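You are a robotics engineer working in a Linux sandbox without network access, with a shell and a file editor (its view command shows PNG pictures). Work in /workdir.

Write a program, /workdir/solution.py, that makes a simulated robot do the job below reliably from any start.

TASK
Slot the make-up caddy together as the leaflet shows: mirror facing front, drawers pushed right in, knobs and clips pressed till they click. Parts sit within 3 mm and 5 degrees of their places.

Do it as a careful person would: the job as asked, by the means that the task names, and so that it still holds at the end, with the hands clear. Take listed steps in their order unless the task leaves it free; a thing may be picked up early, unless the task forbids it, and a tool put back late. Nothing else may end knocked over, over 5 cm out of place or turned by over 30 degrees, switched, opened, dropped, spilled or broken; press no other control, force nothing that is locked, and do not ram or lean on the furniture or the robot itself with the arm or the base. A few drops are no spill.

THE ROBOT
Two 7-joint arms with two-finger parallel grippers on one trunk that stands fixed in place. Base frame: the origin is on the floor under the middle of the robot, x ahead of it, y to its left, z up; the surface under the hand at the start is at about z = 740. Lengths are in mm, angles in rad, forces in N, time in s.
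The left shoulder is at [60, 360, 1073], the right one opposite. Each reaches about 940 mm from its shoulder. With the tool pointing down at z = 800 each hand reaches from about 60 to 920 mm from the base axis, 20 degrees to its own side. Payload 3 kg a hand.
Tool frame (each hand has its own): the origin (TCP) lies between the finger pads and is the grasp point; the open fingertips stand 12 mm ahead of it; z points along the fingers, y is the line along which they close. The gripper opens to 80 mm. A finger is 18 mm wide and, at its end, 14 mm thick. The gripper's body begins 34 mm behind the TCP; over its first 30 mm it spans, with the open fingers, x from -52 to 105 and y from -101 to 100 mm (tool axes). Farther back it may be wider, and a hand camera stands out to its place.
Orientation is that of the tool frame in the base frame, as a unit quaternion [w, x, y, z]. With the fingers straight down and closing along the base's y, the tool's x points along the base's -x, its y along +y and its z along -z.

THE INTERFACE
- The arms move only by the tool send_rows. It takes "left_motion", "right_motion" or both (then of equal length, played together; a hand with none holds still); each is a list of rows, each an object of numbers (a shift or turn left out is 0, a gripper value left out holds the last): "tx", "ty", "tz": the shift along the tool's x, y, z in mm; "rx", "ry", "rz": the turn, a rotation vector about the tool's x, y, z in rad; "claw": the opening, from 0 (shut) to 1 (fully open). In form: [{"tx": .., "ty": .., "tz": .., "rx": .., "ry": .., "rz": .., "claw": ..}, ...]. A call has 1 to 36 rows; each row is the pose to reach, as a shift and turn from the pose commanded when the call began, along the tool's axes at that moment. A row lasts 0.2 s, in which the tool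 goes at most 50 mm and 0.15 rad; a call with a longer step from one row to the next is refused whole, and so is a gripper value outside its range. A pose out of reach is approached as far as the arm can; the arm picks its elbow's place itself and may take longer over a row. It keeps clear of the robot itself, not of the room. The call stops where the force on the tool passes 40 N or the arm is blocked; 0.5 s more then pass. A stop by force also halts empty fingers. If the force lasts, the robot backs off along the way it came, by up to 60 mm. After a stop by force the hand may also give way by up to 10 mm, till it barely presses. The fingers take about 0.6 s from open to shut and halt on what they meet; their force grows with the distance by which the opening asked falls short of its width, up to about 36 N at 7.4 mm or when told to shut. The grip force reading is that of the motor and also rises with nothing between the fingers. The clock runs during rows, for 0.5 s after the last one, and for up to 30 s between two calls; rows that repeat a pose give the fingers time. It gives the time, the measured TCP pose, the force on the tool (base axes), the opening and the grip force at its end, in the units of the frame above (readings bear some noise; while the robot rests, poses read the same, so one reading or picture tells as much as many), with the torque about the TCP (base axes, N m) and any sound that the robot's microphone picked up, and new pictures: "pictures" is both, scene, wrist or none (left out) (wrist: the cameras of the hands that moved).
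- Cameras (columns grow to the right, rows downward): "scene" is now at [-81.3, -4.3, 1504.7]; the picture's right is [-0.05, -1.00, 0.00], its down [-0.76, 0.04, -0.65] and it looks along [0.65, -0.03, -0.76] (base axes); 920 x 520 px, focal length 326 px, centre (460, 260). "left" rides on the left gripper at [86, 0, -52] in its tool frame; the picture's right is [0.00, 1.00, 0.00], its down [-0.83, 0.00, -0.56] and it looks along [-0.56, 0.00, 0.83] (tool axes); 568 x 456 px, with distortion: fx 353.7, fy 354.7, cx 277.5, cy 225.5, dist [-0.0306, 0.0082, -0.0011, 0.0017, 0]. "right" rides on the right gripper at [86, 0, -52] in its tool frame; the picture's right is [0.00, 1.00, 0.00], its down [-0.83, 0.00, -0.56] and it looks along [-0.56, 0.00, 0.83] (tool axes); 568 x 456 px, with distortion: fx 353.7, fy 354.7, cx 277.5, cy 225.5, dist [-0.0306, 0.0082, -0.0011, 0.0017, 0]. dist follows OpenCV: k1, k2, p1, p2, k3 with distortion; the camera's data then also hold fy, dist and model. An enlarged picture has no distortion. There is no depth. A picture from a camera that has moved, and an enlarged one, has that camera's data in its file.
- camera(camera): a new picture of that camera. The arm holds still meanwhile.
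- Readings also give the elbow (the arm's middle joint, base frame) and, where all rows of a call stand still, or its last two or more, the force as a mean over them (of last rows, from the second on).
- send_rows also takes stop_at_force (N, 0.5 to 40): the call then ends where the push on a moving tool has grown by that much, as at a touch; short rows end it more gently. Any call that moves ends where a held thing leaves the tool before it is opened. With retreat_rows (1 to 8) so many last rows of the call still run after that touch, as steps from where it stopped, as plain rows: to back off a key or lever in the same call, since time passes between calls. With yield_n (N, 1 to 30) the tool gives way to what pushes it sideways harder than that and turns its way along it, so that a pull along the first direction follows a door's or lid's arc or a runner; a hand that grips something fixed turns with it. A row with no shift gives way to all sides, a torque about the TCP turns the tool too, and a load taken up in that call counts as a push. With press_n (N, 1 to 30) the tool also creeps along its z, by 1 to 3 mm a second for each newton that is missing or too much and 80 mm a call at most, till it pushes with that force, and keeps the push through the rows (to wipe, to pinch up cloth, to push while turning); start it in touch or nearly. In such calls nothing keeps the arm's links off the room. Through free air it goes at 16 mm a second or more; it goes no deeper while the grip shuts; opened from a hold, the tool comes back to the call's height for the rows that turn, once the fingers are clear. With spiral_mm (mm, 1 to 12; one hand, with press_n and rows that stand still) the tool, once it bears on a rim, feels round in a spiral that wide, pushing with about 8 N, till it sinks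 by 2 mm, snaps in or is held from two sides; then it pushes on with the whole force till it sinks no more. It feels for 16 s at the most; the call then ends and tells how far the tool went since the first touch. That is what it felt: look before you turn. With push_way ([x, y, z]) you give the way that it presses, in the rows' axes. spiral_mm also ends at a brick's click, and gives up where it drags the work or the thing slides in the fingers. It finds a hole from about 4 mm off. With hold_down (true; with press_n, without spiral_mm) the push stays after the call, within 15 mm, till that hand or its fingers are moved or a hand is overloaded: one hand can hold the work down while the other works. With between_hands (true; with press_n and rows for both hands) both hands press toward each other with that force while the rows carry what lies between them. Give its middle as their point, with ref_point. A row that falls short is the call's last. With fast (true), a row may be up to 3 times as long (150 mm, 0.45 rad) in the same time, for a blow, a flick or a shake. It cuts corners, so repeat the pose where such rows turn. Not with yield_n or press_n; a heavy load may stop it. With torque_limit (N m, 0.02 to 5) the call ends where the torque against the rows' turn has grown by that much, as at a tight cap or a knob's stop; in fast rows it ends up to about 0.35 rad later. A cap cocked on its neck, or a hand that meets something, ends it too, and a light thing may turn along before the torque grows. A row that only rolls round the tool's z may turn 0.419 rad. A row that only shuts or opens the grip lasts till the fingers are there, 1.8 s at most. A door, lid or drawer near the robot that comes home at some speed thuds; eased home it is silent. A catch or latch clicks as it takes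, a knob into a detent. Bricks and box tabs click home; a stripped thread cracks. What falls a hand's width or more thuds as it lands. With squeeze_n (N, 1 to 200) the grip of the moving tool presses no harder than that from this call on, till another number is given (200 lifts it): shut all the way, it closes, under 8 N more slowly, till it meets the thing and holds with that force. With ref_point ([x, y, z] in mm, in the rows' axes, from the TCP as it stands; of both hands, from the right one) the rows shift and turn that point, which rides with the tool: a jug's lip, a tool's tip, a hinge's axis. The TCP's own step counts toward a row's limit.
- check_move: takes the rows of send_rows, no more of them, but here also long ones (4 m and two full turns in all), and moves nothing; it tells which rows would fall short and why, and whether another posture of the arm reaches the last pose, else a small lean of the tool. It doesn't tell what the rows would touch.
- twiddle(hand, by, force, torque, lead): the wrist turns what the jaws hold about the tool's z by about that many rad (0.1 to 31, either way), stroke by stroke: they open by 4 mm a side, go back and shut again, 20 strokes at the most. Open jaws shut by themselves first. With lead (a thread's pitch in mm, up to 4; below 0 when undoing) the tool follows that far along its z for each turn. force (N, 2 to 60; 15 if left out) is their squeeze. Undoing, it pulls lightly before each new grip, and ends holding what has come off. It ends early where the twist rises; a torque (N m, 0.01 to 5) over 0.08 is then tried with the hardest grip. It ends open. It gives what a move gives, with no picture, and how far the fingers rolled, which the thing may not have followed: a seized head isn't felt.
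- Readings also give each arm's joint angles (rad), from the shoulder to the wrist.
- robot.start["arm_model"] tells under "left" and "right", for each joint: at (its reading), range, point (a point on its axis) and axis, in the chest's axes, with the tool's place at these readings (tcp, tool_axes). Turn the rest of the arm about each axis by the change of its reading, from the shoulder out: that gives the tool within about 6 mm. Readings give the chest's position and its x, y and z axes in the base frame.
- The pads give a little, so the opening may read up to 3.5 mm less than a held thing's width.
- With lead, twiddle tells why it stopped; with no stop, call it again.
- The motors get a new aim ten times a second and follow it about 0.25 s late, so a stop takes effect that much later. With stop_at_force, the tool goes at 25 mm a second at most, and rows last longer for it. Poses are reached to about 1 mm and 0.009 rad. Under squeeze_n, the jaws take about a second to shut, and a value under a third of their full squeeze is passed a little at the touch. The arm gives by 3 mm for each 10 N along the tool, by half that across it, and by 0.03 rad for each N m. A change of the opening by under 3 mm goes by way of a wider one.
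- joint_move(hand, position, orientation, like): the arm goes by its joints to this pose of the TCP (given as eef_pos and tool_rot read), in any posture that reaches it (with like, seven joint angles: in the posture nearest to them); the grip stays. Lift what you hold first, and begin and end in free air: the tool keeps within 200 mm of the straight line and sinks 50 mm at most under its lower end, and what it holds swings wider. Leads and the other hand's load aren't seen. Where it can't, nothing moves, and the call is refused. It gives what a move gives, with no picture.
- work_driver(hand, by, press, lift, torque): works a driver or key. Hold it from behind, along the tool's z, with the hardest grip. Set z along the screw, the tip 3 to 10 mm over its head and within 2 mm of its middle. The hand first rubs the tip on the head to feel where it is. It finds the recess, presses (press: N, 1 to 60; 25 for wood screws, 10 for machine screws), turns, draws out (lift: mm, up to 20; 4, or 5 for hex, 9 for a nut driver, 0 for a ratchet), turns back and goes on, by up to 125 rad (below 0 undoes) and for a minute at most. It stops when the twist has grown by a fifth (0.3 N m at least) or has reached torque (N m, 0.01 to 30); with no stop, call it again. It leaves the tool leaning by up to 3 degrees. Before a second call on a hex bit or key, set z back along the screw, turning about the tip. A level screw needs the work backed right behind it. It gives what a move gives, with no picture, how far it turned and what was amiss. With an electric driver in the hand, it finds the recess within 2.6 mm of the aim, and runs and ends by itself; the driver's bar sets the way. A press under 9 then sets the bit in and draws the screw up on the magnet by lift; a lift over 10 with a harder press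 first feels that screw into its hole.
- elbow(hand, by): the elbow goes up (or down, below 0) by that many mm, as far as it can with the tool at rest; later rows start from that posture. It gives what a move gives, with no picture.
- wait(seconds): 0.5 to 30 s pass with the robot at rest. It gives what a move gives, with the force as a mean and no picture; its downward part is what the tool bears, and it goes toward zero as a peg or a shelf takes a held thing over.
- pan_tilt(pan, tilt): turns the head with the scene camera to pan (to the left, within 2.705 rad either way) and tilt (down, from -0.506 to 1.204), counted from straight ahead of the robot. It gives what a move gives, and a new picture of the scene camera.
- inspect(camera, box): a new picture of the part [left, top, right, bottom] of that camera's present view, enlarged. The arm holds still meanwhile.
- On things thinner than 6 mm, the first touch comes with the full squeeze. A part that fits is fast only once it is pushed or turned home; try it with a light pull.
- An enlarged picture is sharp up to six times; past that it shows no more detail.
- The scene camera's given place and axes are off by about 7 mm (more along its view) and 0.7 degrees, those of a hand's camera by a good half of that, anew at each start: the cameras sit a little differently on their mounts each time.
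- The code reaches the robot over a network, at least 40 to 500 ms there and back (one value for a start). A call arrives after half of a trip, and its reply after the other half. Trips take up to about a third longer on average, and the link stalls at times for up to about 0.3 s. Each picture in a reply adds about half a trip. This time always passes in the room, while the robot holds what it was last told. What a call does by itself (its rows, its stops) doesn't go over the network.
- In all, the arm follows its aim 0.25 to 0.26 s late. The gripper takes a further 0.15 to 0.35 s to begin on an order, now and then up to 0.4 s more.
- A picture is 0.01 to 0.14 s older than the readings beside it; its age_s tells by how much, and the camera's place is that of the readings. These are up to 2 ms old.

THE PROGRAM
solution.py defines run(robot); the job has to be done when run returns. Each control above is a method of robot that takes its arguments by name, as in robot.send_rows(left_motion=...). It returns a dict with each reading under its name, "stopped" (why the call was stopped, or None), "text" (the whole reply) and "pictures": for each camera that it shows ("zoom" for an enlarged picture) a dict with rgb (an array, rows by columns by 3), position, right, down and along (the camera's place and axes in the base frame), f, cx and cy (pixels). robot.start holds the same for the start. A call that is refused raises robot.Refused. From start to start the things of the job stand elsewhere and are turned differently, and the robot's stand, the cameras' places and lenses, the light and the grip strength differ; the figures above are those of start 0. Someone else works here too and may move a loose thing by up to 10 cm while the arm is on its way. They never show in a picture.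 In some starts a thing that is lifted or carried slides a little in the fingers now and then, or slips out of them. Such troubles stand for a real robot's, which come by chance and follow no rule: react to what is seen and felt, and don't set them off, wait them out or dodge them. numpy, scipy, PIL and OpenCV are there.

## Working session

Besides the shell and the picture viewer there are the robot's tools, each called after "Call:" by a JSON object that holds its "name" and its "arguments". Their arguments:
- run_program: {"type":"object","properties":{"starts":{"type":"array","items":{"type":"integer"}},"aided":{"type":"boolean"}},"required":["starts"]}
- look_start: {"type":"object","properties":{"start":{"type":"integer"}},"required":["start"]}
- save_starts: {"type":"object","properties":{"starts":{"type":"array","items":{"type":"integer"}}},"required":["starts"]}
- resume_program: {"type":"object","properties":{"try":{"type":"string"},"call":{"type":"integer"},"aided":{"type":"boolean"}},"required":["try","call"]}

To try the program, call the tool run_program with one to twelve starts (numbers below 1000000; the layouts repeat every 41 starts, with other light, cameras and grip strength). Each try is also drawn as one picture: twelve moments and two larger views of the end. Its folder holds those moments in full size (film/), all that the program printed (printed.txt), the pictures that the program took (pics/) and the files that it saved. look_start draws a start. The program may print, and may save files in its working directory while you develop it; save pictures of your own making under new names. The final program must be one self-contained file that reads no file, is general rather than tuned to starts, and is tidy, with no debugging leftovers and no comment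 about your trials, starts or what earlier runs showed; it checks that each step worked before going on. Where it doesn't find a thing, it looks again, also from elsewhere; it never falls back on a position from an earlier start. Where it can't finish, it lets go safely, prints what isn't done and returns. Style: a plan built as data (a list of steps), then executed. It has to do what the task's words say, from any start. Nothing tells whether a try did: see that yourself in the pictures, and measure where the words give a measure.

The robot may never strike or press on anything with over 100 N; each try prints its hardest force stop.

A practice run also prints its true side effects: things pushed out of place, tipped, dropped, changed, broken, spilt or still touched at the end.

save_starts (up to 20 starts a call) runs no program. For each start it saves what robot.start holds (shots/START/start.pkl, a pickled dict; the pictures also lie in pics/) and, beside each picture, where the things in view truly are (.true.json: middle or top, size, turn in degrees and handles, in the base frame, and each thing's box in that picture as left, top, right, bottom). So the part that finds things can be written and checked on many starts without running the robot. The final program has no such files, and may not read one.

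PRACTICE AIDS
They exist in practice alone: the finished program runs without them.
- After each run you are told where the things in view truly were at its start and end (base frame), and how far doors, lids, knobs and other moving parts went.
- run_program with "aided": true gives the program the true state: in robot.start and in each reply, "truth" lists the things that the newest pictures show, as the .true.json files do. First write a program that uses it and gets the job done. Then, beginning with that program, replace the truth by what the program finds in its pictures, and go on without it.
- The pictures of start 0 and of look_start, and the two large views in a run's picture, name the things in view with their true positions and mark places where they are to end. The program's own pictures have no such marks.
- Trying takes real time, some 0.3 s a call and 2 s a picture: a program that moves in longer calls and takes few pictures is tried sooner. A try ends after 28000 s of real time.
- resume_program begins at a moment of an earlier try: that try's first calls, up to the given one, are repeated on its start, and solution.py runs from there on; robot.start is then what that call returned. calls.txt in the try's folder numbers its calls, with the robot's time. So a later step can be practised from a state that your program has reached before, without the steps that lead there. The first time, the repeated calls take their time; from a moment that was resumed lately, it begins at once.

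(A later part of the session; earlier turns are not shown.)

```bash
cd /workdir; wc -l src/*.py; cat src/10_frames.py src/20_shapes.py
```

```text
   122 src/10_frames.py
   377 src/20_shapes.py
   402 src/30_vision.py
   279 src/40_arms.py
   260 src/50_bench.py
   107 src/60_survey.py
   174 src/70_take.py
   165 src/72_regrasp.py
    63 src/75_turn.py
   250 src/77_room.py
   308 src/80_set.py
   202 src/90_plan.py
  2709 total
"""Slots the make-up caddy together with two arms.

Every part has a small solid model. The models are fitted to the edges in the
camera pictures, and the same models tell which grasps, views and paths are free.
Lengths are in mm, forces in N, and angles in degrees unless they are joint angles.
The caddy's frame has x to the right as seen from its front, y to its rear and
z = 0 on top of its base.
"""
import copy
import itertools
from contextlib import contextmanager, suppress
from dataclasses import dataclass, replace
from functools import lru_cache, reduce

import cv2
import numpy as np
from scipy.optimize import least_squares
from scipy.spatial.transform import Rotation


class Trouble(Exception):
    """A step did not go as planned."""


class Refusal(Trouble):
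    """The robot would not make a move."""


class NoWay(Trouble):
    """No free way to a place is known, or the hand has no room there."""


class Lasting(Trouble):
    """A trouble that another attempt is unlikely to mend."""


# ---------------------------------------------------------------------- frames

def frame(x=0., y=0., z=0., rx=0., ry=0., rz=0.):
    """A 4x4 pose, turned about the fixed x, y and z axes in that order."""
    pose = np.eye(4)
    pose[:3, :3] = Rotation.from_euler('xyz', [rx, ry, rz], degrees=True).as_matrix()
    pose[:3, 3] = x, y, z
    return pose


def unit(v):
    v = np.asarray(v, float)
    return v / np.maximum(np.linalg.norm(v, axis=-1, keepdims=True), 1e-12)


def aim(origin, z_axis, y_axis):
    """The pose at origin with the given z axis, and its y axis nearest to the given one."""
    z = unit(z_axis)
    x = unit(np.cross(y_axis, z))
    pose = np.eye(4)
    pose[:3] = np.column_stack([x, np.cross(z, x), z, origin])
    return pose


def inv(pose):
    return np.linalg.inv(pose)


def place(pose, points):
    """Points of a frame (or of each of several frames) in the frame's parent."""
    points = np.asarray(points, float)
    placed = pose[..., :3, :3].reshape(-1, 3) @ points.reshape(-1, 3).T + pose[..., :3, 3].reshape(-1, 1)
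    return np.moveaxis(placed.reshape(*pose.shape[:-2], 3, *points.shape[:-1]), pose.ndim - 2, -1)


def twist(step):
    """The pose (or poses) for a shift and a rotation vector in degrees."""
    step = np.asarray(step, float)
    pose = np.broadcast_to(np.eye(4), step.shape[:-1] + (4, 4)).copy()
    pose[..., :3, :3] = Rotation.from_rotvec(step[..., 3:], degrees=True).as_matrix()
    pose[..., :3, 3] = step[..., :3]
    return pose


def untwist(pose):
    turn = Rotation.from_matrix(pose[..., :3, :3]).as_rotvec(degrees=True)
    return np.concatenate([pose[..., :3, 3], turn], axis=-1)


def gap(a, b):
    """Distance and angle between two poses."""
    step = untwist(inv(a) @ b)
    return np.linalg.norm(step[:3]), np.linalg.norm(step[3:])


def between(a, b, mm, degrees=10.):
    """Poses on the straight way from a (left out) to b, in steps of at most that size."""
    length, angle = gap(a, b)
    count = int(max(1, np.ceil(length / mm), np.ceil(angle / degrees)))
    return a @ twist(np.arange(1, count + 1)[:, None] / count * untwist(inv(a) @ b))


def shifted(pose, by):
    """The pose moved along its parent's axes."""
    return frame(*by) @ pose


def raised(pose, by):
    return shifted(pose, (0, 0, by))


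def heading(pose):
    return np.degrees(np.arctan2(pose[1, 0], pose[0, 0]))


def levelled(pose, z):
    return frame(*pose[:2, 3], z, rz=heading(pose))


def backed(tool, by):
    """The tool's pose drawn back along its fingers."""
    return tool @ frame(z=-by)


def padded(points, margin):
    return np.vstack([points + margin * step for step in np.r_[np.eye(3), -np.eye(3)]])


# ---------------------------------------------------------------------- solids

def rectangle(x0, x1, y0, y1, cut=0.):
    """The corners of a rectangle, anticlockwise; cut takes that much off each corner."""
    if not cut:
        return [(x0, y0), (x1, y0), (x1, y1), (x0, y1)]
    return [(x0, y0 + cut), (x0 + cut, y0), (x1 - cut, y0), (x1, y0 + cut),
            (x1, y1 - cut), (x1 - cut, y1), (x0 + cut, y1), (x0, y1 - cut)]


def rounded(x0, x1, y0, y1, radius):
    corners = [(x1 - radius, y1 - radius), (x0 + radius, y1 - radius),
               (x0 + radius, y0 + radius), (x1 - radius, y0 + radius)]
    return [(x + radius * np.cos(a), y + radius * np.sin(a)) for k, (x, y) in enumerate(corners)
            for a in np.radians(90 * k + np.linspace(0, 90, 5))]


def spaced(a, b, step):
    """Points spread evenly between a and b, half a step off both."""
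    count = max(1, int(round(np.linalg.norm(np.subtract(b, a)) / step)))
    return np.add(a, (np.arange(count)[:, None] + .5) / count * np.subtract(b, a))


def thinned(items, most):
    return items[np.linspace(0, len(items) - 1, min(most, len(items))).astype(int)]


class Outline:
    """A polygon (anticlockwise) with holes, and a map of the distance to it."""
    CELL = .25

    def __init__(self, outer, holes=()):
        self.loops = [np.array(outer, float)] + [np.array(hole, float)[::-1] for hole in holes]
        self.low, self.high = self.loops[0].min(0), self.loops[0].max(0)
        self.map = None
        self.plain = not holes and len(outer) == 4 and all(
            (np.isin(corner, [self.low, self.high])).all() for corner in self.loops[0])
        if not self.plain:
            columns, rows = np.ceil((self.high - self.low + 20) / self.CELL).astype(int)
            inside = np.zeros((rows, columns), np.uint8)
            cv2.fillPoly(inside, [np.int32((loop - self.low + 10) / self.CELL * 16) for loop in self.loops],
                         1, shift=4)
            within = cv2.distanceTransform(inside, cv2.DIST_L2, 5)
            without = cv2.distanceTransform(1 - inside, cv2.DIST_L2, 5)
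            self.map = (without - within + inside) * self.CELL

    def distance(self, xy):
        if self.plain:
            return box_distance(*np.moveaxis(np.maximum(self.low - xy, xy - self.high), -1, 0))
        near = np.clip(xy, self.low - 9, self.high + 9)
        cell = ((near - self.low + 10) / self.CELL + .5).astype(int)
        value, beyond = self.map[cell[..., 1], cell[..., 0]], box_distance(*np.moveaxis(abs(xy - near), -1, 0))
        return np.where(beyond > 0, np.sqrt(value ** 2 + beyond ** 2 + 18 * beyond), value)

    def sides(self):
        """Each side's two ends, its outward normal and that of the side before it."""
        for loop in self.loops:
            ends = np.roll(loop, -1, 0)
            normals = unit((ends - loop)[:, ::-1] * [1, -1])
            yield from zip(loop, ends, normals, np.roll(normals, 1, 0))


def box_distance(a, b):
    """Signed distance to a box, from how far a point lies outside it along two axes."""
    return np.sqrt(np.maximum(a, 0) ** 2 + np.maximum(b, 0) ** 2) + np.minimum(np.maximum(a, b), 0)


def edge(a, b, one, other, hollow=False):
    """Samples of an edge: place, direction, the two faces' normals, is it sharp, is it hollow."""
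    rest = np.r_[unit(np.subtract(b, a)), one, other, np.dot(one, other) < .8 or one is other, hollow]
    return [np.r_[point, rest] for point in spaced(a, b, 2.5)]


class Prism:
    """An outline drawn out along the z axis of the given pose."""

    def __init__(self, outer, z0, z1, holes=(), pose=np.eye(4)):
        self.outline, self.z0, self.z1 = Outline(outer, holes), z0, z1
        self.pose, self.back = pose, inv(pose)
        self.low, self.high = np.r_[self.outline.low, z0], np.r_[self.outline.high, z1]

    def distance(self, local):
        along = np.maximum(self.z0 - local[..., 2], local[..., 2] - self.z1)
        return box_distance(self.outline.distance(local[..., :2]), along)

    def edges(self):
        rows = []
        for a, b, normal, before in self.outline.sides():
            for z, face in ((self.z0, (0, 0, -1)), (self.z1, (0, 0, 1))):
                rows += edge((*a, z), (*b, z), (*normal, 0), face)
            hollow = before[0] * normal[1] < before[1] * normal[0]
            rows += edge((*a, self.z0), (*a, self.z1), (*normal, 0), (*before, 0), hollow)
        return rows

    def skin(self, step):
        rim = np.vstack([np.vstack([a, spaced(a, b, step)]) for a, b, _, _ in self.outline.sides()])
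        grid = np.stack(np.meshgrid(*[spaced([a], [b], step)[:, 0] for a, b in
                                      zip(self.outline.low, self.outline.high)]), -1).reshape(-1, 2)
        grid = grid[self.outline.distance(grid) < 0]
        levels = np.linspace(self.z0, self.z1, int(np.ceil((self.z1 - self.z0) / step)) + 1)
        layers = [(rim, z) for z in levels] + [(grid, self.z0), (grid, self.z1)]
        return np.vstack([np.c_[xy, np.full(len(xy), z)] for xy, z in layers])


class Turned:
    """A profile of (radius, z), from the bottom up, spun about the z axis."""
    pose = back = np.eye(4)

    def __init__(self, profile):
        self.profile = np.array(profile, float)
        self.outline = Outline(np.vstack([self.profile, self.profile[::-1] * [-1, 1]]))
        (radius, z1), z0 = self.outline.high, self.outline.low[1]
        self.low, self.high = np.array([-radius, -radius, z0]), np.array([radius, radius, z1])

    def distance(self, local):
        return self.outline.distance(np.stack([np.hypot(local[..., 0], local[..., 1]), local[..., 2]], -1))

    def edges(self):
        def spun(rz, angle):
            return np.array([rz[0] * np.cos(angle), rz[0] * np.sin(angle), rz[1]])
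        rows, half = [], np.pi / 20
        for a, b, normal, before in list(self.outline.sides())[:len(self.profile)]:
            hollow = before[0] * normal[1] < before[1] * normal[0]
            for angle in np.arange(20) * 2 * half:
                rows += edge(spun(a / [np.cos(half), 1], angle - half), spun(a / [np.cos(half), 1], angle + half),
                             spun(normal, angle), spun(before, angle), hollow)
                if b[0] > 0 and abs(normal[0]) > .3:
                    rows += edge(spun(a, angle), spun(b, angle), spun(normal, angle - half), spun(normal, angle + half))
        return rows

    def skin(self, step):
        rz = np.vstack([self.profile] + [spaced(a, b, step) for a, b in zip(self.profile, self.profile[1:])])
        return np.vstack([np.c_[rz[:, :1] * [np.cos(a), np.sin(a)], rz[:, 1]] for a in np.arange(12) * np.pi / 6])


class Balls:
    pose = back = np.eye(4)

    def __init__(self, centres, radii):
        self.centres, self.radii = centres, radii
        self.low, self.high = (centres - radii[:, None]).min(0), (centres + radii[:, None]).max(0)

    def distance(self, local):
        x, y, z = np.moveaxis(local, -1, 0).copy()
        return reduce(np.minimum, (np.sqrt((x - a) ** 2 + (y - b) ** 2 + (z - c) ** 2) - radius
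                                   for (a, b, c), radius in zip(self.centres, self.radii)))


UPRIGHT = frame(rx=90)      # lays an outline into the x-z plane; its z is then the part's -y


def block(x0, x1, y0, y1, z0, z1):
    return Prism(rectangle(x0, x1, y0, y1), z0, z1)


def board(outline, thickness=5.):
    return Prism(outline, -thickness / 2, thickness / 2, pose=UPRIGHT)


def marking(loop, z, pose=np.eye(4)):
    """The edges (anticlockwise) of something drawn on, or cut into, a face that looks along the pose's z."""
    face = pose[:3, 2]
    corners = place(pose, [(*xy, z) for xy in loop])
    return np.array([row for a, b in zip(corners, np.roll(corners, -1, 0)) for row in edge(a, b, face, face)])


def flush(edges, solids):
    """Which of the edges don't show, since one of the solids carries one of their faces on."""
    def filled(one, other):
        points = edges[:, :3] + .6 * (one * edges[:, 6:9] + other * edges[:, 9:12])
        return np.any([np.zeros(len(edges))] + [solid.distance(place(solid.back, points)) < 0 for solid in solids], 0)
    return (filled(1, -1) | filled(-1, 1)) & ~filled(1, 1)


class Shape:
    """The solids that make up one rigid thing. rests are the poses in which it lies over a spot on the table.
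    flip is the axis about which half a turn changes nothing but the place of its mark, if it has one.
    A face counts as marked if it shows more than the given contrast."""

    def __init__(self, colour, solids, rests=(), mark=None, flip=None, contrast=.25, step=4.):
        self.colour, self.solids, self.rests, self.mark, self.contrast = colour, solids, rests, mark, contrast
        corners = np.vstack([place(s.pose, list(itertools.product(*zip(s.low, s.high)))) for s in solids])
        self.low, self.high = corners.min(0), corners.max(0)
        self.middle, self.size = (self.low + self.high) / 2, np.linalg.norm(self.high - self.low)
        self.flip = frame(*self.middle, **{'r' + flip: 180}) @ frame(*-self.middle) if flip else np.eye(4)
        self.edges, self.skin = np.zeros((0, 14)), None
        if step:
            self.skin = np.vstack([place(s.pose, s.skin(step)) for s in solids])
        if colour:
            tables = [] if mark is None else [mark]
            for solid in solids:
                table = np.array(solid.edges())
                table[:, :12] = (table[:, :12].reshape(-1, 4, 3) @ solid.pose[:3, :3].T).reshape(-1, 12)
                table[:, :3] += solid.pose[:3, 3]
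                tables.append(table[~flush(table, [other for other in solids if other is not solid])])
            self.edges = np.vstack(tables)

    def standing(self, attitude):
        """The pose, turned as that one is, in which the shape stands on the level z = 0 over the origin."""
        turned = frame(*-place(attitude, self.middle)) @ attitude
        return raised(turned, -place(turned, self.skin)[:, 2].min())

    def nearness(self, points, within):
        """The distance from each point to the shape, capped at within."""
        result = np.full(len(points), float(within))
        near = np.flatnonzero(((points > self.low - within) & (points < self.high + within)).all(1))
        for solid in self.solids if len(near) else ():
            result[near] = np.minimum(result[near], solid.distance(place(solid.back, points[near])))
        return result

    def screening(self, points, eye):
        """How far before each point an eye at that place meets the shape; 0 where it sees the point."""
        result = np.zeros(len(points))
        for solid in self.solids:
            start = place(solid.back, points)
            way = unit(place(solid.back, eye) - start) + 1e-9
            a, b = (solid.low - start) / way, (solid.high - start) / way
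            enter = np.maximum(np.minimum(a, b).max(1), 0)
            leave = np.minimum(np.maximum(a, b).min(1), np.linalg.norm(place(solid.back, eye) - start, axis=1))
            crossing = np.flatnonzero(leave > enter + .3)
            for cross in (crossing[k:k + 1000] for k in range(0, len(crossing), 1000)):
                along = enter[cross, None] + (leave - enter)[cross, None] * np.linspace(.02, .98, 24)
                depth = solid.distance(start[cross, None] + along[..., None] * way[cross, None])
                result[cross] = np.maximum(result[cross], (along * (depth < -.2)).max(1))
        return result


class Body:
    """A shape somewhere in the room, by itself or riding on a parent."""

    def __init__(self, name, shape, pose=None, parent=None):
        self.name, self.shape, self.parent, self.local = name, shape, parent, pose
        self.last_seen, self.clicked, self.seated = None, False, False

    @property
    def pose(self):
        return self.local if self.parent is None else self.parent.pose @ self.local

    @pose.setter
    def pose(self, pose):
        self.local = pose if self.parent is None else inv(self.parent.pose) @ pose

    @property
    def known(self):
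        return self.local is not None and getattr(self.parent, 'known', True)

    @property
    def middle(self):
        return place(self.pose, self.shape.middle)

    @property
    def points(self):
        return place(self.pose, thinned(self.shape.skin, 400))

    def ride_on(self, parent):
        pose, self.parent = self.pose, parent
        self.pose = pose

    def lose(self):
        if self.known:
            self.last_seen = self.pose
        self.parent = self.local = None


def room_for(points, poses, obstacles, within):
    """How near the points, carried to each of the poses, come to the obstacles, up to within."""
    reach = np.linalg.norm(points, axis=1).max() + within
    result = np.full(len(poses), float(within))
    for body in obstacles:
        local = inv(body.pose) @ poses
        near = np.flatnonzero(body.shape.nearness(local[:, :3, 3], reach) < reach)
        if len(near):
            found = body.shape.nearness(place(local[near], points).reshape(-1, 3), within)
            result[near] = np.minimum(result[near], found.reshape(len(near), -1).min(1))
    return result


# ---------------------------------------------------------------------- the kit

def tab(x0, x1):
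    return [(x0, 0), (x0, -5), (x0 + 1.5, -7.5), (x1 - 1.5, -7.5), (x1, -5), (x1, 0)]


def notch(x, mouth, end, half=2.9):
    """A notch with a flared mouth, as met on the way anticlockwise round a board."""
    s = 1 if end < mouth else -1
    side = [(half + 2, mouth), (half, mouth - 4 * s), (half, end)]
    return [(x + s * dx, z) for dx, z in side] + [(x - s * dx, z) for dx, z in side[::-1]]


FLAT = [frame(z=2.5, rx=90), frame(z=2.5, rx=-90)]      # how a board lies


def post_wall(rail_side):
    outline = [(-58, 0), *tab(-36, 24), (58, 0), (58, 87), (56, 89), *notch(47, 89, 42), (33.6, 89),
               (29.8, 125), (29.8, 159), (28.3, 160.5), *notch(20, 160.5, 138), (11.3, 160.5), (9.8, 159),
               (9.8, 125), (6, 89), (-24, 89), (-24, 93.5), (-25.5, 95.8), (-42.5, 95.8), (-44, 93.5),
               (-44, 89), (-56, 89), (-58, 87)]
    rail = block(-50, 42, *sorted([2.5 * rail_side, 7.5 * rail_side]), 38.8, 43.8)
    return Shape('white', [board(outline), rail], FLAT)


def pocket_board(top_line, notch_top):
    return Shape('pink', [board([(-36, 0), *tab(-26, 14), *notch(26, 0, notch_top), (36, 0), *top_line])], FLAT)


def arch(half, shoulder, top):
    return [(half * np.cos(a), shoulder + (top - shoulder) * np.sin(a)) for a in np.linspace(0, np.pi, 17)]


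ARROW = [(10, -15), (-10, -15), (-10, -33), (-25, -33), (0, -55), (25, -33), (10, -33)]
BASE = Shape('white', [block(-126, 126, -64, 64, -12, 0)], [frame(z=12)], marking(ARROW, 0), 'z')
RIGHT_POST_WALL, LEFT_POST_WALL = post_wall(1), post_wall(-1)
SIDE_WALL = Shape('white', [board([
    (-58, 0), *tab(-36, 24), (58, 0), (58, 80), (55, 84), *notch(47, 84, 41.5), (35, 84), (25, 80.5),
    (4.9, 67), *notch(0, 66, 31.5)[1:-1], (-4.9, 64), (-20, 58),
    (-41.1, 48), *notch(-46, 46, 21.5)[1:-1], (-50.9, 45), (-55, 45), (-58, 42)])], FLAT)
BACK_BOARD = Shape('pink', [board([
    (-123.5, 0), *[p for x in (-113.5, -48.5, 48.5, 113.5) for p in notch(x, 0, 42.5)],
    (123.5, 0), (123.5, 81), (120.5, 84), (-120.5, 84), (-123.5, 81)])], FLAT)
DIVIDER = pocket_board([(36, 61), (33, 64), (-36, 64)], 32.4)
POCKET_FRONT = pocket_board([(36, 41), (33, 44), (9.5, 44), (1, 37), (-13.5, 37), (-21.5, 44), (-36, 44)], 22.4)
SHELF = Shape('pink', [Prism(rectangle(-45.5, 45.5, -47.5, 47.5), 0, 5,
                             [rounded(8, 33, -22, 22, 3), rounded(-33, -8, -22, 22, 3)])],
              [frame(z=16), frame()], flip='y')
WINDOW_BOARD = Shape('white', [Prism(
    [(-60, -50.75), (60, -50.75), (60, 11), (45.5, 11), (45.5, 50.75), (-45.5, 50.75), (-45.5, 11), (-60, 11)], 0, 5,
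    [rounded(-27, 27, -29, 31, 3), rectangle(45.7, 51.3, -37.3, -16.7), rectangle(-51.3, -45.7, -37.3, -16.7)])],
    [frame(z=16), frame()], flip='y')
DRAWER = Shape('purple', [Prism(rectangle(-45, 45, -50, 50), 0, 37, [rectangle(-41.5, 41.5, -45, 46.5)]),
                          block(-41.5, 41.5, -45, 46.5, 0, 3)],
               [frame(), frame(z=37, rx=180), frame(z=45, ry=90), frame(z=50, rx=90)],
               marking(rectangle(-3, 3, 15.5, 21.5), 50, UPRIGHT), 'z')
MIRROR = Shape('purple', [board([
    (-42.3, 7), (-35.3, 0), (35.3, 0), (42.3, 7), (42.3, 26), (56, 26), (56, 38), (42.3, 38),
    *arch(42.3, 46, 74), (-42.3, 38), (-56, 38), (-56, 26), (-42.3, 26)])],
    FLAT, marking([(-36, 16.5), (36, 16.5), *arch(36, 45, 67)], 3, UPRIGHT), 'z')
KNOB_ON_ITS_SIDE = frame(z=6.5, ry=88)
KNOB = Shape('brass', [Turned([(1.3, -6), (2.2, -4.5), (2.2, 0), (6, 0), (6, 1), (3, 1.2), (3, 6.5), (7, 9),
                               (7, 14.5), (5.5, 16)])], [frame(z=22), frame(z=16, rx=180), KNOB_ON_ITS_SIDE], step=2)
CLIP = Shape('brass', [block(-12.5, 12.5, -5, 5, 0, 12.5)], [frame(), frame(z=5, rx=90)],
             marking(rectangle(-10.3, 10.3, -2.8, 2.8), 0, frame(rx=180)), 'x', contrast=.8, step=2)
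CUP_MOUTH = rounded(-21.7, 21.7, -16.7, 16.7, 4)
CUP = Shape('teal', [Prism(rounded(-24, 24, -19, 19, 6), 1.5, 99.5), Prism(rounded(-21, 21, -16, 16, 3), 0, 1.5)],
            [frame(), frame(z=19, rx=90), frame(z=24, ry=90)], marking(CUP_MOUTH, 99.5), 'x')
CUP_BERTH = Shape(None, [block(-36, 36, -31, 31, 0, 112)], step=0)      # the cup tips easily


def rack(length, width):
    return Shape('brown', [block(-length / 2, length / 2, -width / 2, width / 2, 0, 22)], step=8)


STAND = Shape('brown', [block(-54, 54, -123, 123, 0, 3)], step=8)

# The racks are screwed down together. Their frame lies on the table under the back board,
# with x away from the robot. Each rack is listed with the parts that stand in it.
RACKS = [
    ('wall rack', rack(134, 160), frame(-215, 250), [
        ('right post wall', RIGHT_POST_WALL, frame(0, -63, 13.5)), ('left post wall', LEFT_POST_WALL, frame(0, -21, 13.5)),
        ('right side wall', SIDE_WALL, frame(0, 21, 13.5)), ('left side wall', SIDE_WALL, frame(0, 63, 13.5))]),
    ('pocket rack', rack(126, 194), frame(-47, 267), [
        ('right pocket front', POCKET_FRONT, frame(-45, -48, 13.5, rz=-90)),
        ('left pocket front', POCKET_FRONT, frame(-45, 48, 13.5, rz=90)),
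        ('right divider', DIVIDER, frame(0, -48, 13.5, rz=-90)), ('left divider', DIVIDER, frame(0, 48, 13.5, rz=90)),
        ('mirror', MIRROR, frame(44, 0, 6, rz=-90))]),
    ('back rack', rack(80, 270), frame(-22, 0), [('back board', BACK_BOARD, frame(22, 0, 6, rz=-90))]),
    ('stand', STAND, frame(-67, -284), [])]

# What the hands keep away from, in the racks' frame.
SURROUNDINGS = [
    ('table', block(-580, 400, -490, 1500, -60, 0)),
    ('room wall', block(-900, 600, -700, -478, -700, 1200)),
    ('leaflet', Prism([(24, 0), (400, 0), (400, 260), (173, 260)], -1200, 260, pose=UPRIGHT)),
    ('other things', block(-330, 400, 545, 1500, 0, 90))]
WORK_AREA = (-575, 20), (-485, 520)
```

```bash
cd /workdir; cat src/40_arms.py src/50_bench.py
```

```text
# ---------------------------------------------------------------------- arms and hands

ALONG_X = frame(rx=90, rz=90)       # lays an outline into the y-z plane; its z is then the tool's x
PALM_SOLIDS = [
    Prism([(-101, -40), (-101, -100), (101, -100), (101, -40), (93, -34), (-93, -34)], -21, 21, pose=ALONG_X),
    block(-25, 25, -101, 101, -100, -48), block(-31, 31, -60, 60, -108, -66), block(-52, -25, -17, 17, -80, -42),
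    Prism([(25, -102), (40, -102), (85, -78), (85, -62), (25, -88)], -14, 14, pose=UPRIGHT),
    Prism(rounded(-46, 46, -46, 46, 40), -160, -108), block(-25, 25, 40, 88, -145, -108)]
CAMERA_BOX = block(76, 113, -22, 22, -84, -45)
FINGER_SOLIDS = [
    Prism([(-9, -6), (9, -6), (9, 9), (6, 12), (-6, 12), (-9, 9)], -14.5, 0, pose=UPRIGHT),
    Prism([(1, -3), (1, -34), (26, -34), (26, -28), (14.5, -3)], -10.5, 10.5, pose=ALONG_X)]
PALM = Shape(None, PALM_SOLIDS, step=0)
PALM_WITH_CAMERA = Shape(None, PALM_SOLIDS + [CAMERA_BOX], step=6)
FINGER = Shape(None, FINGER_SOLIDS, step=3)
FULL_OPENING = 80.
TIP = 13.       # just ahead of the fingertips


def finger_poses(opening):
    return frame(y=opening / 2), frame(y=-opening / 2, rz=180)


class Arm:
    """The kinematics of one arm; all methods work on several postures at once."""
    STRETCHED, FOLDED = .467, 2.65      # the elbow's angle at full reach, and where the hand gets near the trunk

    def __init__(self, model, chest):
        self.at, (self.low, self.high) = np.array(model['at']), np.array(model['range']).T
        self.low[3] = self.STRETCHED - .05
        self.points, self.axes = place(chest, model['point']), unit(model['axis']) @ chest[:3, :3].T
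        self.tool = chest @ aim(model['tcp'], model['tool_axes'][2], model['tool_axes'][1])
        self.barred = []        # postures that the robot has refused to take

    def forward(self, joints):
        """Tool poses, and each joint's point and axis."""
        pose = np.broadcast_to(np.eye(4), (len(joints), 4, 4))
        points, axes = [], []
        for point, axis, angle in zip(self.points, self.axes, (joints - self.at).T):
            points.append(pose[:, :3, :3] @ point + pose[:, :3, 3])
            axes.append(pose[:, :3, :3] @ axis)
            turn = twist(np.c_[np.zeros((len(joints), 3)), np.degrees(angle)[:, None] * axis])
            turn[:, :3, 3] = point - turn[:, :3, :3] @ point
            pose = pose @ turn
        return pose @ self.tool, np.stack(points, 1), np.stack(axes, 1)

    def approach(self, joints, poses, rounds, margins, wish=0.):
        """Changes the postures as little as it takes to reach the poses. Returns them, and how awkward each is
        (infinite if its pose is out of reach). wish draws the swivel of the elbow back to the middle."""
        give = np.ones_like(joints)
        for _ in range(rounds):
            tool, points, axes = self.forward(joints)
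            turn = Rotation.from_matrix(poses[:, :3, :3] @ np.swapaxes(tool[:, :3, :3], 1, 2)).as_rotvec()
            miss = np.c_[(poses - tool)[:, :3, 3] / 300, turn]
            if not wish and abs(miss).max() < 3e-4:
                break
            jacobian = np.concatenate([np.cross(axes, tool[:, None, :3, 3] - points) / 300, axes], 2)
            yielding = jacobian * give[..., None]
            inverse = yielding @ inv(np.swapaxes(jacobian, 1, 2) @ yielding + 5e-4 * np.eye(6))
            change = -wish * joints * [0, 0, .6, 0, .1, 0, 0]
            change += (inverse @ (miss - (change[:, None] @ jacobian)[:, 0])[..., None])[..., 0]
            wanted = joints + change / np.maximum(abs(change).max(1, keepdims=True) / .4, 1)
            joints = np.clip(wanted, self.low + margins, self.high - margins)
            give = np.where(wanted == joints, np.minimum(give * 2, 1), .02)
        room = np.minimum(joints - self.low, self.high - joints).min(1)
        awkward = (.3 / np.maximum(room, .05) + joints[:, 2] ** 2 + np.maximum(abs(joints[:, 4]) - 1.2, 0)
                   + 3 * (1 - np.tanh((joints[:, 5] - .2) / .12)) + 20 * np.maximum(joints[:, 3] - self.FOLDED, 0))
        for posture in self.barred:
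            awkward += 10 * (abs(joints - posture).max(1) < .3)
        return joints, np.where((np.linalg.norm(miss, axis=1) < 2e-3) & (abs(joints[:, 2]) < 1), awkward, np.inf)

    def solve(self, poses):
        """Elbow-up postures for the tool poses, and how awkward each is."""
        poses = np.reshape(poses, (-1, 4, 4))
        ahead = poses[:, :3, 3] - 200 * poses[:, :3, 2] - self.points[0]
        joints = np.tile([0, .1, 0, 2., 0, 1., 0], (len(poses), 1))
        joints[:, 0] = np.arctan2(ahead[:, 1], ahead[:, 0])
        left = inv(self.forward(joints)[0]) @ poses
        joints[:, 6] = np.arctan2(left[:, 1, 0] - left[:, 0, 1], left[:, 0, 0] + left[:, 1, 1])
        joints = self.approach(joints, poses, 22, np.r_[[.1] * 6, -99], wish=1)[0]
        middle = (self.low[6] + self.high[6]) / 2
        joints[:, 6] = (joints[:, 6] - middle + np.pi) % (2 * np.pi) - np.pi + middle
        return self.approach(joints, poses, 14, np.r_[[.1] * 6, .18])

    def follow(self, paths, joints=None):
        """The postures, and how awkward each is, along paths of tool poses; joints are those to begin with."""
        joints, awkward = self.solve(paths[:, 0]) if joints is None else (joints, np.zeros(len(joints)))
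        stages = [(joints, awkward)]
        for poses in np.swapaxes(paths, 0, 1)[1:]:
            stages.append(self.approach(stages[-1][0], poses, 12, .07))
        return tuple(np.stack(results, 1) for results in zip(*stages))

    def balls(self, joints):
        """Centres and radii of balls that cover the links."""
        tool, points, axes = self.forward(joints)
        shoulder, elbow, wrist = points[:, 1], points[:, 3], points[:, 5]
        balls = [(shoulder + f * (elbow - shoulder), r) for f, r in ((.4, 95), (.7, 100), (1, 145))]
        balls += [(elbow + f * (wrist - elbow), r) for f, r in ((.25, 85), (.45, 85), (.65, 105), (.82, 115))]
        balls += [(wrist + s * axes[:, 5], 62) for s in (-68, 0, 68)]
        balls += [(tool[:, :3, 3] - back * tool[:, :3, 2], 56) for back in (170, 210, 245)]
        return np.stack([centre for centre, _ in balls], 1), np.array([radius for _, radius in balls])


def read_pose(position, quaternion):
    pose = frame(*position)
    pose[:3, :3] = Rotation.from_quat(np.roll(quaternion, -1)).as_matrix()
    return pose


class Hand:
    """One hand: its latest readings and its plain moves."""

    def __init__(self, name, robot):
        self.name, self.robot, self.other, self.load, self.busy = name, robot, None, None, False
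        start = robot.start
        chest = aim(start['chest position'], start['chest axes'][2], start['chest axes'][1])
        self.arm = Arm(start['arm_model'][name], chest)
        self.side = np.sign(self.arm.points[0, 1])
        self.read(start)
        self.aimed = self.pose      # the pose that it was last told to take
        self.working_on = None      # the part that a click is put down to
        self.camera = Camera(name, robot, start['pictures'][name], self.pose)

    def read(self, reply):
        key = self.name + '_'
        self.pose = read_pose(reply[key + 'eef_pos'], reply[key + 'tool_rot'])
        self.joints, self.force = np.array(reply[key + 'joint angles']), np.array(reply[key + 'wrist_force'])
        self.opening = reply[key + 'grip_width']

    def call(self, control, **arguments):
        """Uses a control of the robot, and tells whether it ran to its end."""
        try:
            self.reply = getattr(self.robot, control)(**arguments)
        except self.robot.Refused as refusal:
            raise Refusal(f'{control} was refused: {refusal}')
        for hand in (self, self.other):
            hand.read(self.reply)
        if self.working_on and 'snap' in str(self.reply.get('heard')):
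            self.working_on.clicked = True
        if self.reply['stopped']:
            self.aimed = self.pose
        for hand in (self, self.other):
            if hand.load and hand.opening < 1.2:
                part, hand.load, self.aimed = hand.load, None, self.pose
                part.lose()
                raise Trouble(f'the {part.name} slipped out of the fingers')
        return not self.reply['stopped']

    def rows(self, rows, **options):
        return self.call('send_rows', **{self.name + '_motion': rows}, **options)

    def line(self, *poses, pace=20., **options):
        """Takes the tool through the poses on straight lines, at most pace mm a row."""
        path = [self.aimed]
        for pose in poses:
            path.extend(between(path[-1], pose, pace, min(pace / 3 + .5, 6)))
        for first in range(0, len(path) - 1, 35):
            steps = untwist(inv(path[first]) @ np.array(path[first + 1:first + 36])) * np.repeat([1, np.pi / 180], 3)
            rows = [dict(zip(('tx', 'ty', 'tz', 'rx', 'ry', 'rz'), step)) for step in steps.tolist()]
            if not self.rows(rows + rows[-1:], **options):
                return False
            self.aimed = path[first + len(rows)]
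        if gap(self.aimed, self.pose)[0] > 6 + .4 * np.linalg.norm(self.force):
            self.aimed = self.pose
            return False
        return True

    def trim(self, goal, within=.7):
        """Takes the tool to a goal near by, and tries again while it ends too far off."""
        for attempt in range(4):
            if np.all(np.less(gap(goal, self.pose), (within, .36 * within))):
                break
            if attempt:
                self.aimed = self.aimed @ twist(untwist(inv(self.aimed) @ self.pose) / 2)
            self.line(goal, pace=4)

    def ease(self):
        """Takes the push off whatever the hand bears on."""
        if np.linalg.norm(self.force) > 5:
            self.line(self.pose, pace=2)

    def swing(self, pose, joints):
        """Goes to a pose by the joints, in stages so short that the way is known."""
        count = int((abs(joints - self.joints) * [1, 1, 1, 1, 1, 1, .5]).max() / .9) + 1
        stages = np.linspace(self.joints, joints, count + 1)[1:]
        for stage in zip([*self.arm.forward(stages)[0][:-1], pose], stages):
            self.jump(*stage)

    def jump(self, pose, joints):
        quaternion = np.roll(Rotation.from_matrix(pose[:3, :3]).as_quat(), 1)
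        try:
            arrived = self.call('joint_move', hand=self.name, position=pose[:3, 3].tolist(),
                                orientation=quaternion.tolist(), like=joints.tolist())
        except Refusal:
            self.arm.barred.append(joints)
            arrived = self.line(*self.arm.forward(np.linspace(self.joints, joints, 12)[1:-1])[0], pose)
        if not arrived:
            raise Trouble(f'the {self.name} arm was stopped on its way')
        self.aimed = pose

    def spread(self, opening):
        """Opens or shuts the fingers, and tells whether they got there or to a hold."""
        if opening and abs(opening - self.opening) < 1:
            return True
        return self.rows([{'claw': float(np.clip(opening / FULL_OPENING, 0, 1))}])

    def bodies(self, pose=None, joints=None):
        """The fingers, the links and the hand with its camera, as they are now or at that pose."""
        pose, joints = (self.pose, self.joints) if pose is None else (pose, joints)
        centres, radii = self.arm.balls(joints[None])
        return [Body(self.name, FINGER, pose @ finger) for finger in finger_poses(self.opening)] + [
            Body(self.name, Shape(None, [Balls(centres[0], radii)], step=0), np.eye(4)),
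            Body(self.name, PALM_WITH_CAMERA, pose)]

    def clearance(self, poses, joints, obstacles, within=10., opening=None):
        """How near the hand, its load and its arm come to the obstacles at each pose, up to within."""
        fingers = finger_poses(self.opening if opening is None else opening)
        skin = [PALM_WITH_CAMERA.skin, *[place(finger, FINGER.skin) for finger in fingers]]
        if self.load:
            skin.append(place(self.load.local, self.load.shape.skin))
        result = room_for(np.vstack(skin)[::5 if within > 15 else 1], poses, obstacles, within)
        centres, radii = self.arm.balls(joints)
        for body in obstacles:
            found = body.shape.nearness(place(inv(body.pose), centres.reshape(-1, 3)), within + radii.max())
            result = np.minimum(result, (found.reshape(len(poses), -1) - radii).min(1))
        return result

    @contextmanager
    def reserved(self):
        """Meanwhile the hand is not sent out of the other's way."""
        before, self.busy = self.busy, True
        try:
            yield
        finally:
            self.busy = before

    @contextmanager
    def pretending(self, pose, joints):
        """Meanwhile the hand counts as being at that pose."""
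        before, self.pose, self.joints = (self.pose, self.joints), pose, joints
        try:
            yield
        finally:
            self.pose, self.joints = before

    def picture(self, points):
        screens = self.bodies()[:2] + [Body(self.name, PALM, self.pose)] + self.other.bodies()
        return self.camera.picture(self.pose, points, screens)


class Camera:
    """A camera, and its pose on whatever carries it."""

    def __init__(self, name, robot, picture, carrier):
        self.name, self.robot, self.cast = name, robot, np.zeros(2)
        self.mount = inv(carrier) @ aim(picture['position'], picture['along'], picture['down'])
        self.focal, self.centre = picture['f'], np.array([picture['cx'], picture['cy']])
        self.size = np.array(picture['rgb'].shape[1::-1])

    def faces(self, carrier, point):
        x, y, z = place(inv(carrier @ self.mount), point)
        return np.hypot(x, y) < .5 * z < 250

    def picture(self, carrier, points, screens):
        """An enlarged picture of the region that holds the points."""
        local = place(inv(carrier @ self.mount), points)
        pixels = local[:, :2] / np.maximum(local[:, 2:], 10) * self.focal + self.centre
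        low, high = np.clip([pixels.min(0) - 10, pixels.max(0) + 10], 0, self.size)
        extent = self.size * np.clip(((high - low) / self.size).max(), 1 / 6, 1)
        corner = np.clip((low + high - extent) / 2, 0, self.size - extent)
        reply = self.robot.inspect(camera=self.name, box=[int(round(v)) for v in (*corner, *(corner + extent))])
        return View(reply['pictures']['zoom'], carrier @ self.mount, screens, self.cast)

    def balance(self, view, white, scene):
        """Learns the camera's colour cast from a white body."""
        tints = view.look_up(view.tint, view.project(view.skin_of([white], scene)[0])[0])
        self.cast = self.cast + np.clip(np.median(tints, 0) - TINTS['white'], -.1, .1)


# ---------------------------------------------------------------------- the bench

TABLE_LEVEL = 740.
DOWN = frame(ry=180)        # the tool pointing down and closing along y


class Bench:
    """Everything that is known about the room, and the moves and looks that need that knowledge."""

    def __init__(self, robot, jobs):
        self.robot, self.jobs = robot, {job.part: job for job in jobs}
        self.left, self.right = Hand('left', robot), Hand('right', robot)
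        self.hands = self.right.other, self.left.other = self.left, self.right
        self.head, self.racks = None, None
        self.things, self.surroundings = {}, []

    def __getitem__(self, name):
        return self.things[name]

    @property
    def scene(self):
        """The things whose places are known."""
        return [body for body in self.things.values() if body.known]

    def riders(self, body):
        """The body and all that rides on it."""
        return [body] + [rider for rider in self.things.values() if rider.parent is body]

    def imagined(self, poses):
        """The bench as it would be with the named things at these poses; None takes a thing away."""
        other = copy.copy(self)
        other.things = {**self.things, **{name: Body(name, self[name].shape, pose) for name, pose in poses.items()}}
        return other

    # ------------------------------------------------------------------ moving

    def obstacles(self, hand, ignore=()):
        return [Body(body.name, CUP_BERTH, body.pose) if body.shape is CUP and not body.parent else body
                for body in self.scene + self.surroundings if body is not hand.load and body not in ignore]

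    def free_way(self, hand, goal, posture):
        """Postures from over the hand to over the goal, with a free swing of the joints from each to the next."""
        obstacles = self.obstacles(hand) + hand.other.bodies()

        def passable(poses, joints):
            (postures,), (awkward,) = hand.arm.follow(poses[None], joints[None])
            space = hand.clearance(poses, postures, obstacles, 12)
            least = min(space[poses[:, 2, 3].argmin()], 10) - 2
            return postures, np.isfinite(awkward) & (space > (least if joints is hand.joints else max(least, -3)))

        def leads_to_goal(postures, free):
            return free.all() and abs(postures[-1] - posture).max() < .3

        def rise(pose, joints, level):
            if pose[2, 3] < level - 15:
                poses = np.array([pose, *between(pose, raised(pose, level - pose[2, 3]), 25)])
                postures, free = passable(poses, joints)
                for last in range(np.argmin([*free[1:], False]), 0, -1):
                    if pose is not goal or leads_to_goal(*passable(poses[last::-1], postures[last])):
                        return poses[last], postures[last]
            return pose, joints

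        def swings(first, last, least, wanted):
            joints = np.linspace(first, last, int(abs(last - first).max() / .07) + 8)
            space = hand.clearance(hand.arm.forward(joints)[0], joints, obstacles, 40)
            ramp = 2. * np.arange(len(joints)) - 1
            needed = np.clip(np.minimum(space[0] + ramp, space[-1] + ramp[::-1]), least, wanted)
            return np.all(space > (needed if least else np.minimum(needed, space[0] + ramp)))

        ends = []
        for level in (0, *np.arange(160, 480, 45) + TABLE_LEVEL):
            ends.append((rise(hand.pose, hand.joints, level), rise(goal, posture, level)))
            if swings(ends[-1][0][1], ends[-1][1][1], 17, 35):
                return ends[-1]
        detours = hand.arm.solve([frame(x, hand.side * y, TABLE_LEVEL + 380) @ DOWN
                                  for x in (500, 350) for y in (200, 380)])[0]
        detours[:, 6] = (hand.joints[6] + posture[6]) / 2
        detours = [(), *zip(zip(hand.arm.forward(detours)[0], detours))]
        for margins, detour, (first, last) in itertools.product(((17, 26), (0, 12)), detours, ends[::-2]):
            stops = first, *detour, last
            if all(swings(a[1], b[1], *margins) for a, b in zip(stops, stops[1:])):
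                return stops
        return None

    def travel(self, hand, goal):
        """Takes the hand to the goal through free air; an idle other hand makes way."""
        other = hand.other
        joints, awkward = hand.arm.solve(goal)
        if np.isinf(awkward[0]):
            raise NoWay(f'a place is out of the {hand.name} hand\'s reach')
        crowded = hand.clearance(goal[None], joints, other.bodies(), 70)[0] < 70
        way = None if crowded and not other.busy else self.free_way(hand, goal, joints[0])
        if not way and not other.busy:
            with hand.reserved():
                self.park(other)
            way = self.free_way(hand, goal, joints[0])
        if not way:
            raise NoWay(f'there is no free way for the {hand.name} hand')
        (top, _), *stops = way
        if top is hand.pose or hand.line(top):
            for pose, posture in stops:
                hand.swing(pose, posture)
            if pose is goal or hand.line(goal):
                return
        raise Trouble(f'the {hand.name} hand met something on its way')

    @staticmethod
    def parking(hand):
        return frame(340, hand.side * 390, TABLE_LEVEL + 400) @ DOWN

    def parked(self, hand):
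        return gap(hand.pose, self.parking(hand))[0] < 20

    def park(self, hand):
        if not self.parked(hand):
            self.travel(hand, self.parking(hand))

    # ------------------------------------------------------------------ looking

    def vantage(self, hand, points, headings=range(-180, 180, 20), slopes=(56, 40), distances=(270,),
                avoid=(), screens=(), merit=lambda eye: 0):
        """The tool pose from which the hand's camera sees the points best, or None."""
        middle, points = points.mean(0), thinned(points, 150)
        eyes = []
        for turn, slope, distance in itertools.product(headings, slopes, distances):
            way = frame(ry=slope, rz=turn)
            eyes.append(aim(middle - distance * way[:3, 0], way[:3, 0], way[:3, 2]))
        poses = np.array(eyes) @ inv(hand.camera.mount)
        joints, awkward = hand.arm.solve(poses)
        obstacles = self.obstacles(hand) + list(avoid)
        screens = [body for body in self.scene if body.parent not in self.hands] + list(screens)
        ranked = []
        for k in np.flatnonzero(np.isfinite(awkward)):
            shown = 1 - hidden_from(eyes[k][:3, 3], points, screens).mean()
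            effort = .04 * awkward[k] + .03 * abs(joints[k] - hand.joints).max()
            ranked.append((shown * (1 + merit(eyes[k][:3, 3])) - effort, k))
        for _, k in sorted(ranked, reverse=True):
            if hand.clearance(poses[k:k + 1], joints[k:k + 1], obstacles, 40, FULL_OPENING)[0] > 32 and (
                    not hand.other.busy or self.free_way(hand, poses[k], joints[k])):
                return poses[k]
        return None

    def look(self, hand, points, margin=15., **wishes):
        """Goes to a good vantage and returns a picture of the points, or None if there is no vantage."""
        pose = self.vantage(hand, points, **wishes)
        if pose is None:
            return None
        try:
            self.travel(hand, pose)
        except NoWay:
            return None
        if not hand.load:
            hand.spread(FULL_OPENING)
        return hand.picture(padded(points, margin))

    def look_with_either(self, points, margin=15., **wishes):
        """Like look, with whichever hand is free and nearest."""
        middle = points.mean(0)
        hands = sorted(self.hands, key=lambda hand: (bool(hand.load), np.linalg.norm(hand.arm.points[0] - middle)))
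        views = (self.look(hand, points, margin, **wishes) for hand in hands if not hand.busy)
        return next(filter(None, views), None)

    def look_round(self, points, margin, distance):
        """Pictures of the points from three sides that differ as much as they can."""
        middle, views = points.mean(0), []

        def unlike(eye):
            return 3 * min([1] + [np.linalg.norm(unit(eye - middle) - unit(view.pose[:3, 3] - middle)) for view in views])

        for _ in range(3):
            view = self.look_with_either(points, margin, headings=range(-180, 180, 30), slopes=(56, 40, 75),
                                         distances=(distance,), merit=unlike)
            views += [view] if view else []
        return views

    def head_picture(self, points):
        return self.head.picture(np.eye(4), points, self.left.bodies() + self.right.bodies())

    # ------------------------------------------------------------------ finding

    def work_area(self, points):
        local = place(inv(self.racks), points)[..., :2]
        return ((local > np.array(WORK_AREA)[:, 0]) & (local < np.array(WORK_AREA)[:, 1])).all(-1)

    def sweep(self, spot, radius):
        """Pictures of patches of the table, with each patch's middle and radius; the first are round the spot."""
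        def patch(centre, half):
            return centre + half * np.array([(x, y, 0) for x in (-1, 0, 1) for y in (-1, 0, 1)])

        spot = np.r_[spot[:2], self.racks[2, 3]]
        centres = place(self.racks, [(x, y, 0) for x in (-100, -280, -460) for y in range(-380, 420, 195)])
        centres = [spot, *sorted(centres, key=lambda centre: np.linalg.norm(centre - spot))]
        for count, centre in enumerate(centres):
            if count < 2:
                for hand in self.hands:
                    if not hand.busy:
                        self.park(hand)
                middle, reach = (place(self.racks, (-250, 0, 0)), 520) if count else (spot, radius)
                yield [self.head_picture(patch(middle, reach))], middle, reach
            yield self.look_round(patch(centre, 70), 90, 370), centre, 160

    def seek(self, body, views, spot, radius, hint=None):
        group = self.riders(body)
        others = [thing for thing in self.scene + self.surroundings[1:] if thing not in group]
        spot = np.r_[spot[:2], self.racks[2, 3]]
        return seek(group, views, others, spot, radius, self.work_area, hint) if views else (0., None)

    def examine(self, body, pose):
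        """Looks at a find from near by and from several sides, and keeps it if those pictures bear it out."""
        size = body.shape.size
        for _ in range(2):
            body.pose = pose
            before = body.middle
            views = self.look_round(body.points, 25 + size / 6, 230 + size / 2)
            body.lose()
            quality, pose = self.seek(body, views, before, 20 + size / 4, pose)
            if quality < .25:
                return
            if quality > .45 and np.linalg.norm(place(pose, body.shape.middle) - before) < 25 + size / 6:
                body.pose = pose
                return self.orient(body, views) if len(self.riders(body)) == 1 else None

    def orient(self, body, views=(), sure=.6):
        """Where a body's outline is the same two ways round, its mark tells which way it is.
        Its faces are looked at one by one until the pictures are that sure."""
        mark, ways = body.shape.mark, [body.pose, body.pose @ body.shape.flip]
        if mark is None:
            body.pose = max(ways, key=lambda pose: pose[2, 2])
            return
        ways.sort(key=lambda pose: pose[:3, :3] @ mark[0, 6:9] @ (.3, 0, -1))
        body.pose = ways[0]
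        score = way_round(body, views, self.scene)
        for sign, (pose, flipped) in ((1, ways), (-1, ways[::-1])):
            if abs(score) < sure:
                body.pose = pose
                points, normal = place(pose, mark[:, :3] + mark[:, 6:9]), pose[:3, :3] @ mark[0, 6:9]
                view = self.look_with_either(points, body.shape.size / 2, merit=lambda eye: unit(eye - points[0]) @ normal)
                body.pose = flipped
                if view and fit([Guess([body], (6, 6, 2, .3, .3, 1.5))], [view], self.scene) > .4:
                    score -= sign * way_round(body, [view], self.scene)
        body.pose = ways[int(score < 0)]

    def locate(self, bodies, spot, radius=200., closely=True):
        """Finds the bodies, wherever on the table they are and however they lie."""
        for body in bodies:
            body.lose()
        for views, centre, reach in self.sweep(spot, radius):
            for body in bodies:
                if body.local is None:
                    quality, pose = self.seek(body, views, centre, reach)
                    if closely and quality > .15:
                        self.examine(body, pose)
                    elif quality > .45:
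                        body.pose = pose
                        self.orient(body)
            if all(body.local is not None for body in bodies):
                return
        raise Lasting('not found: ' + ', '.join(body.name for body in bodies if body.local is None))
```

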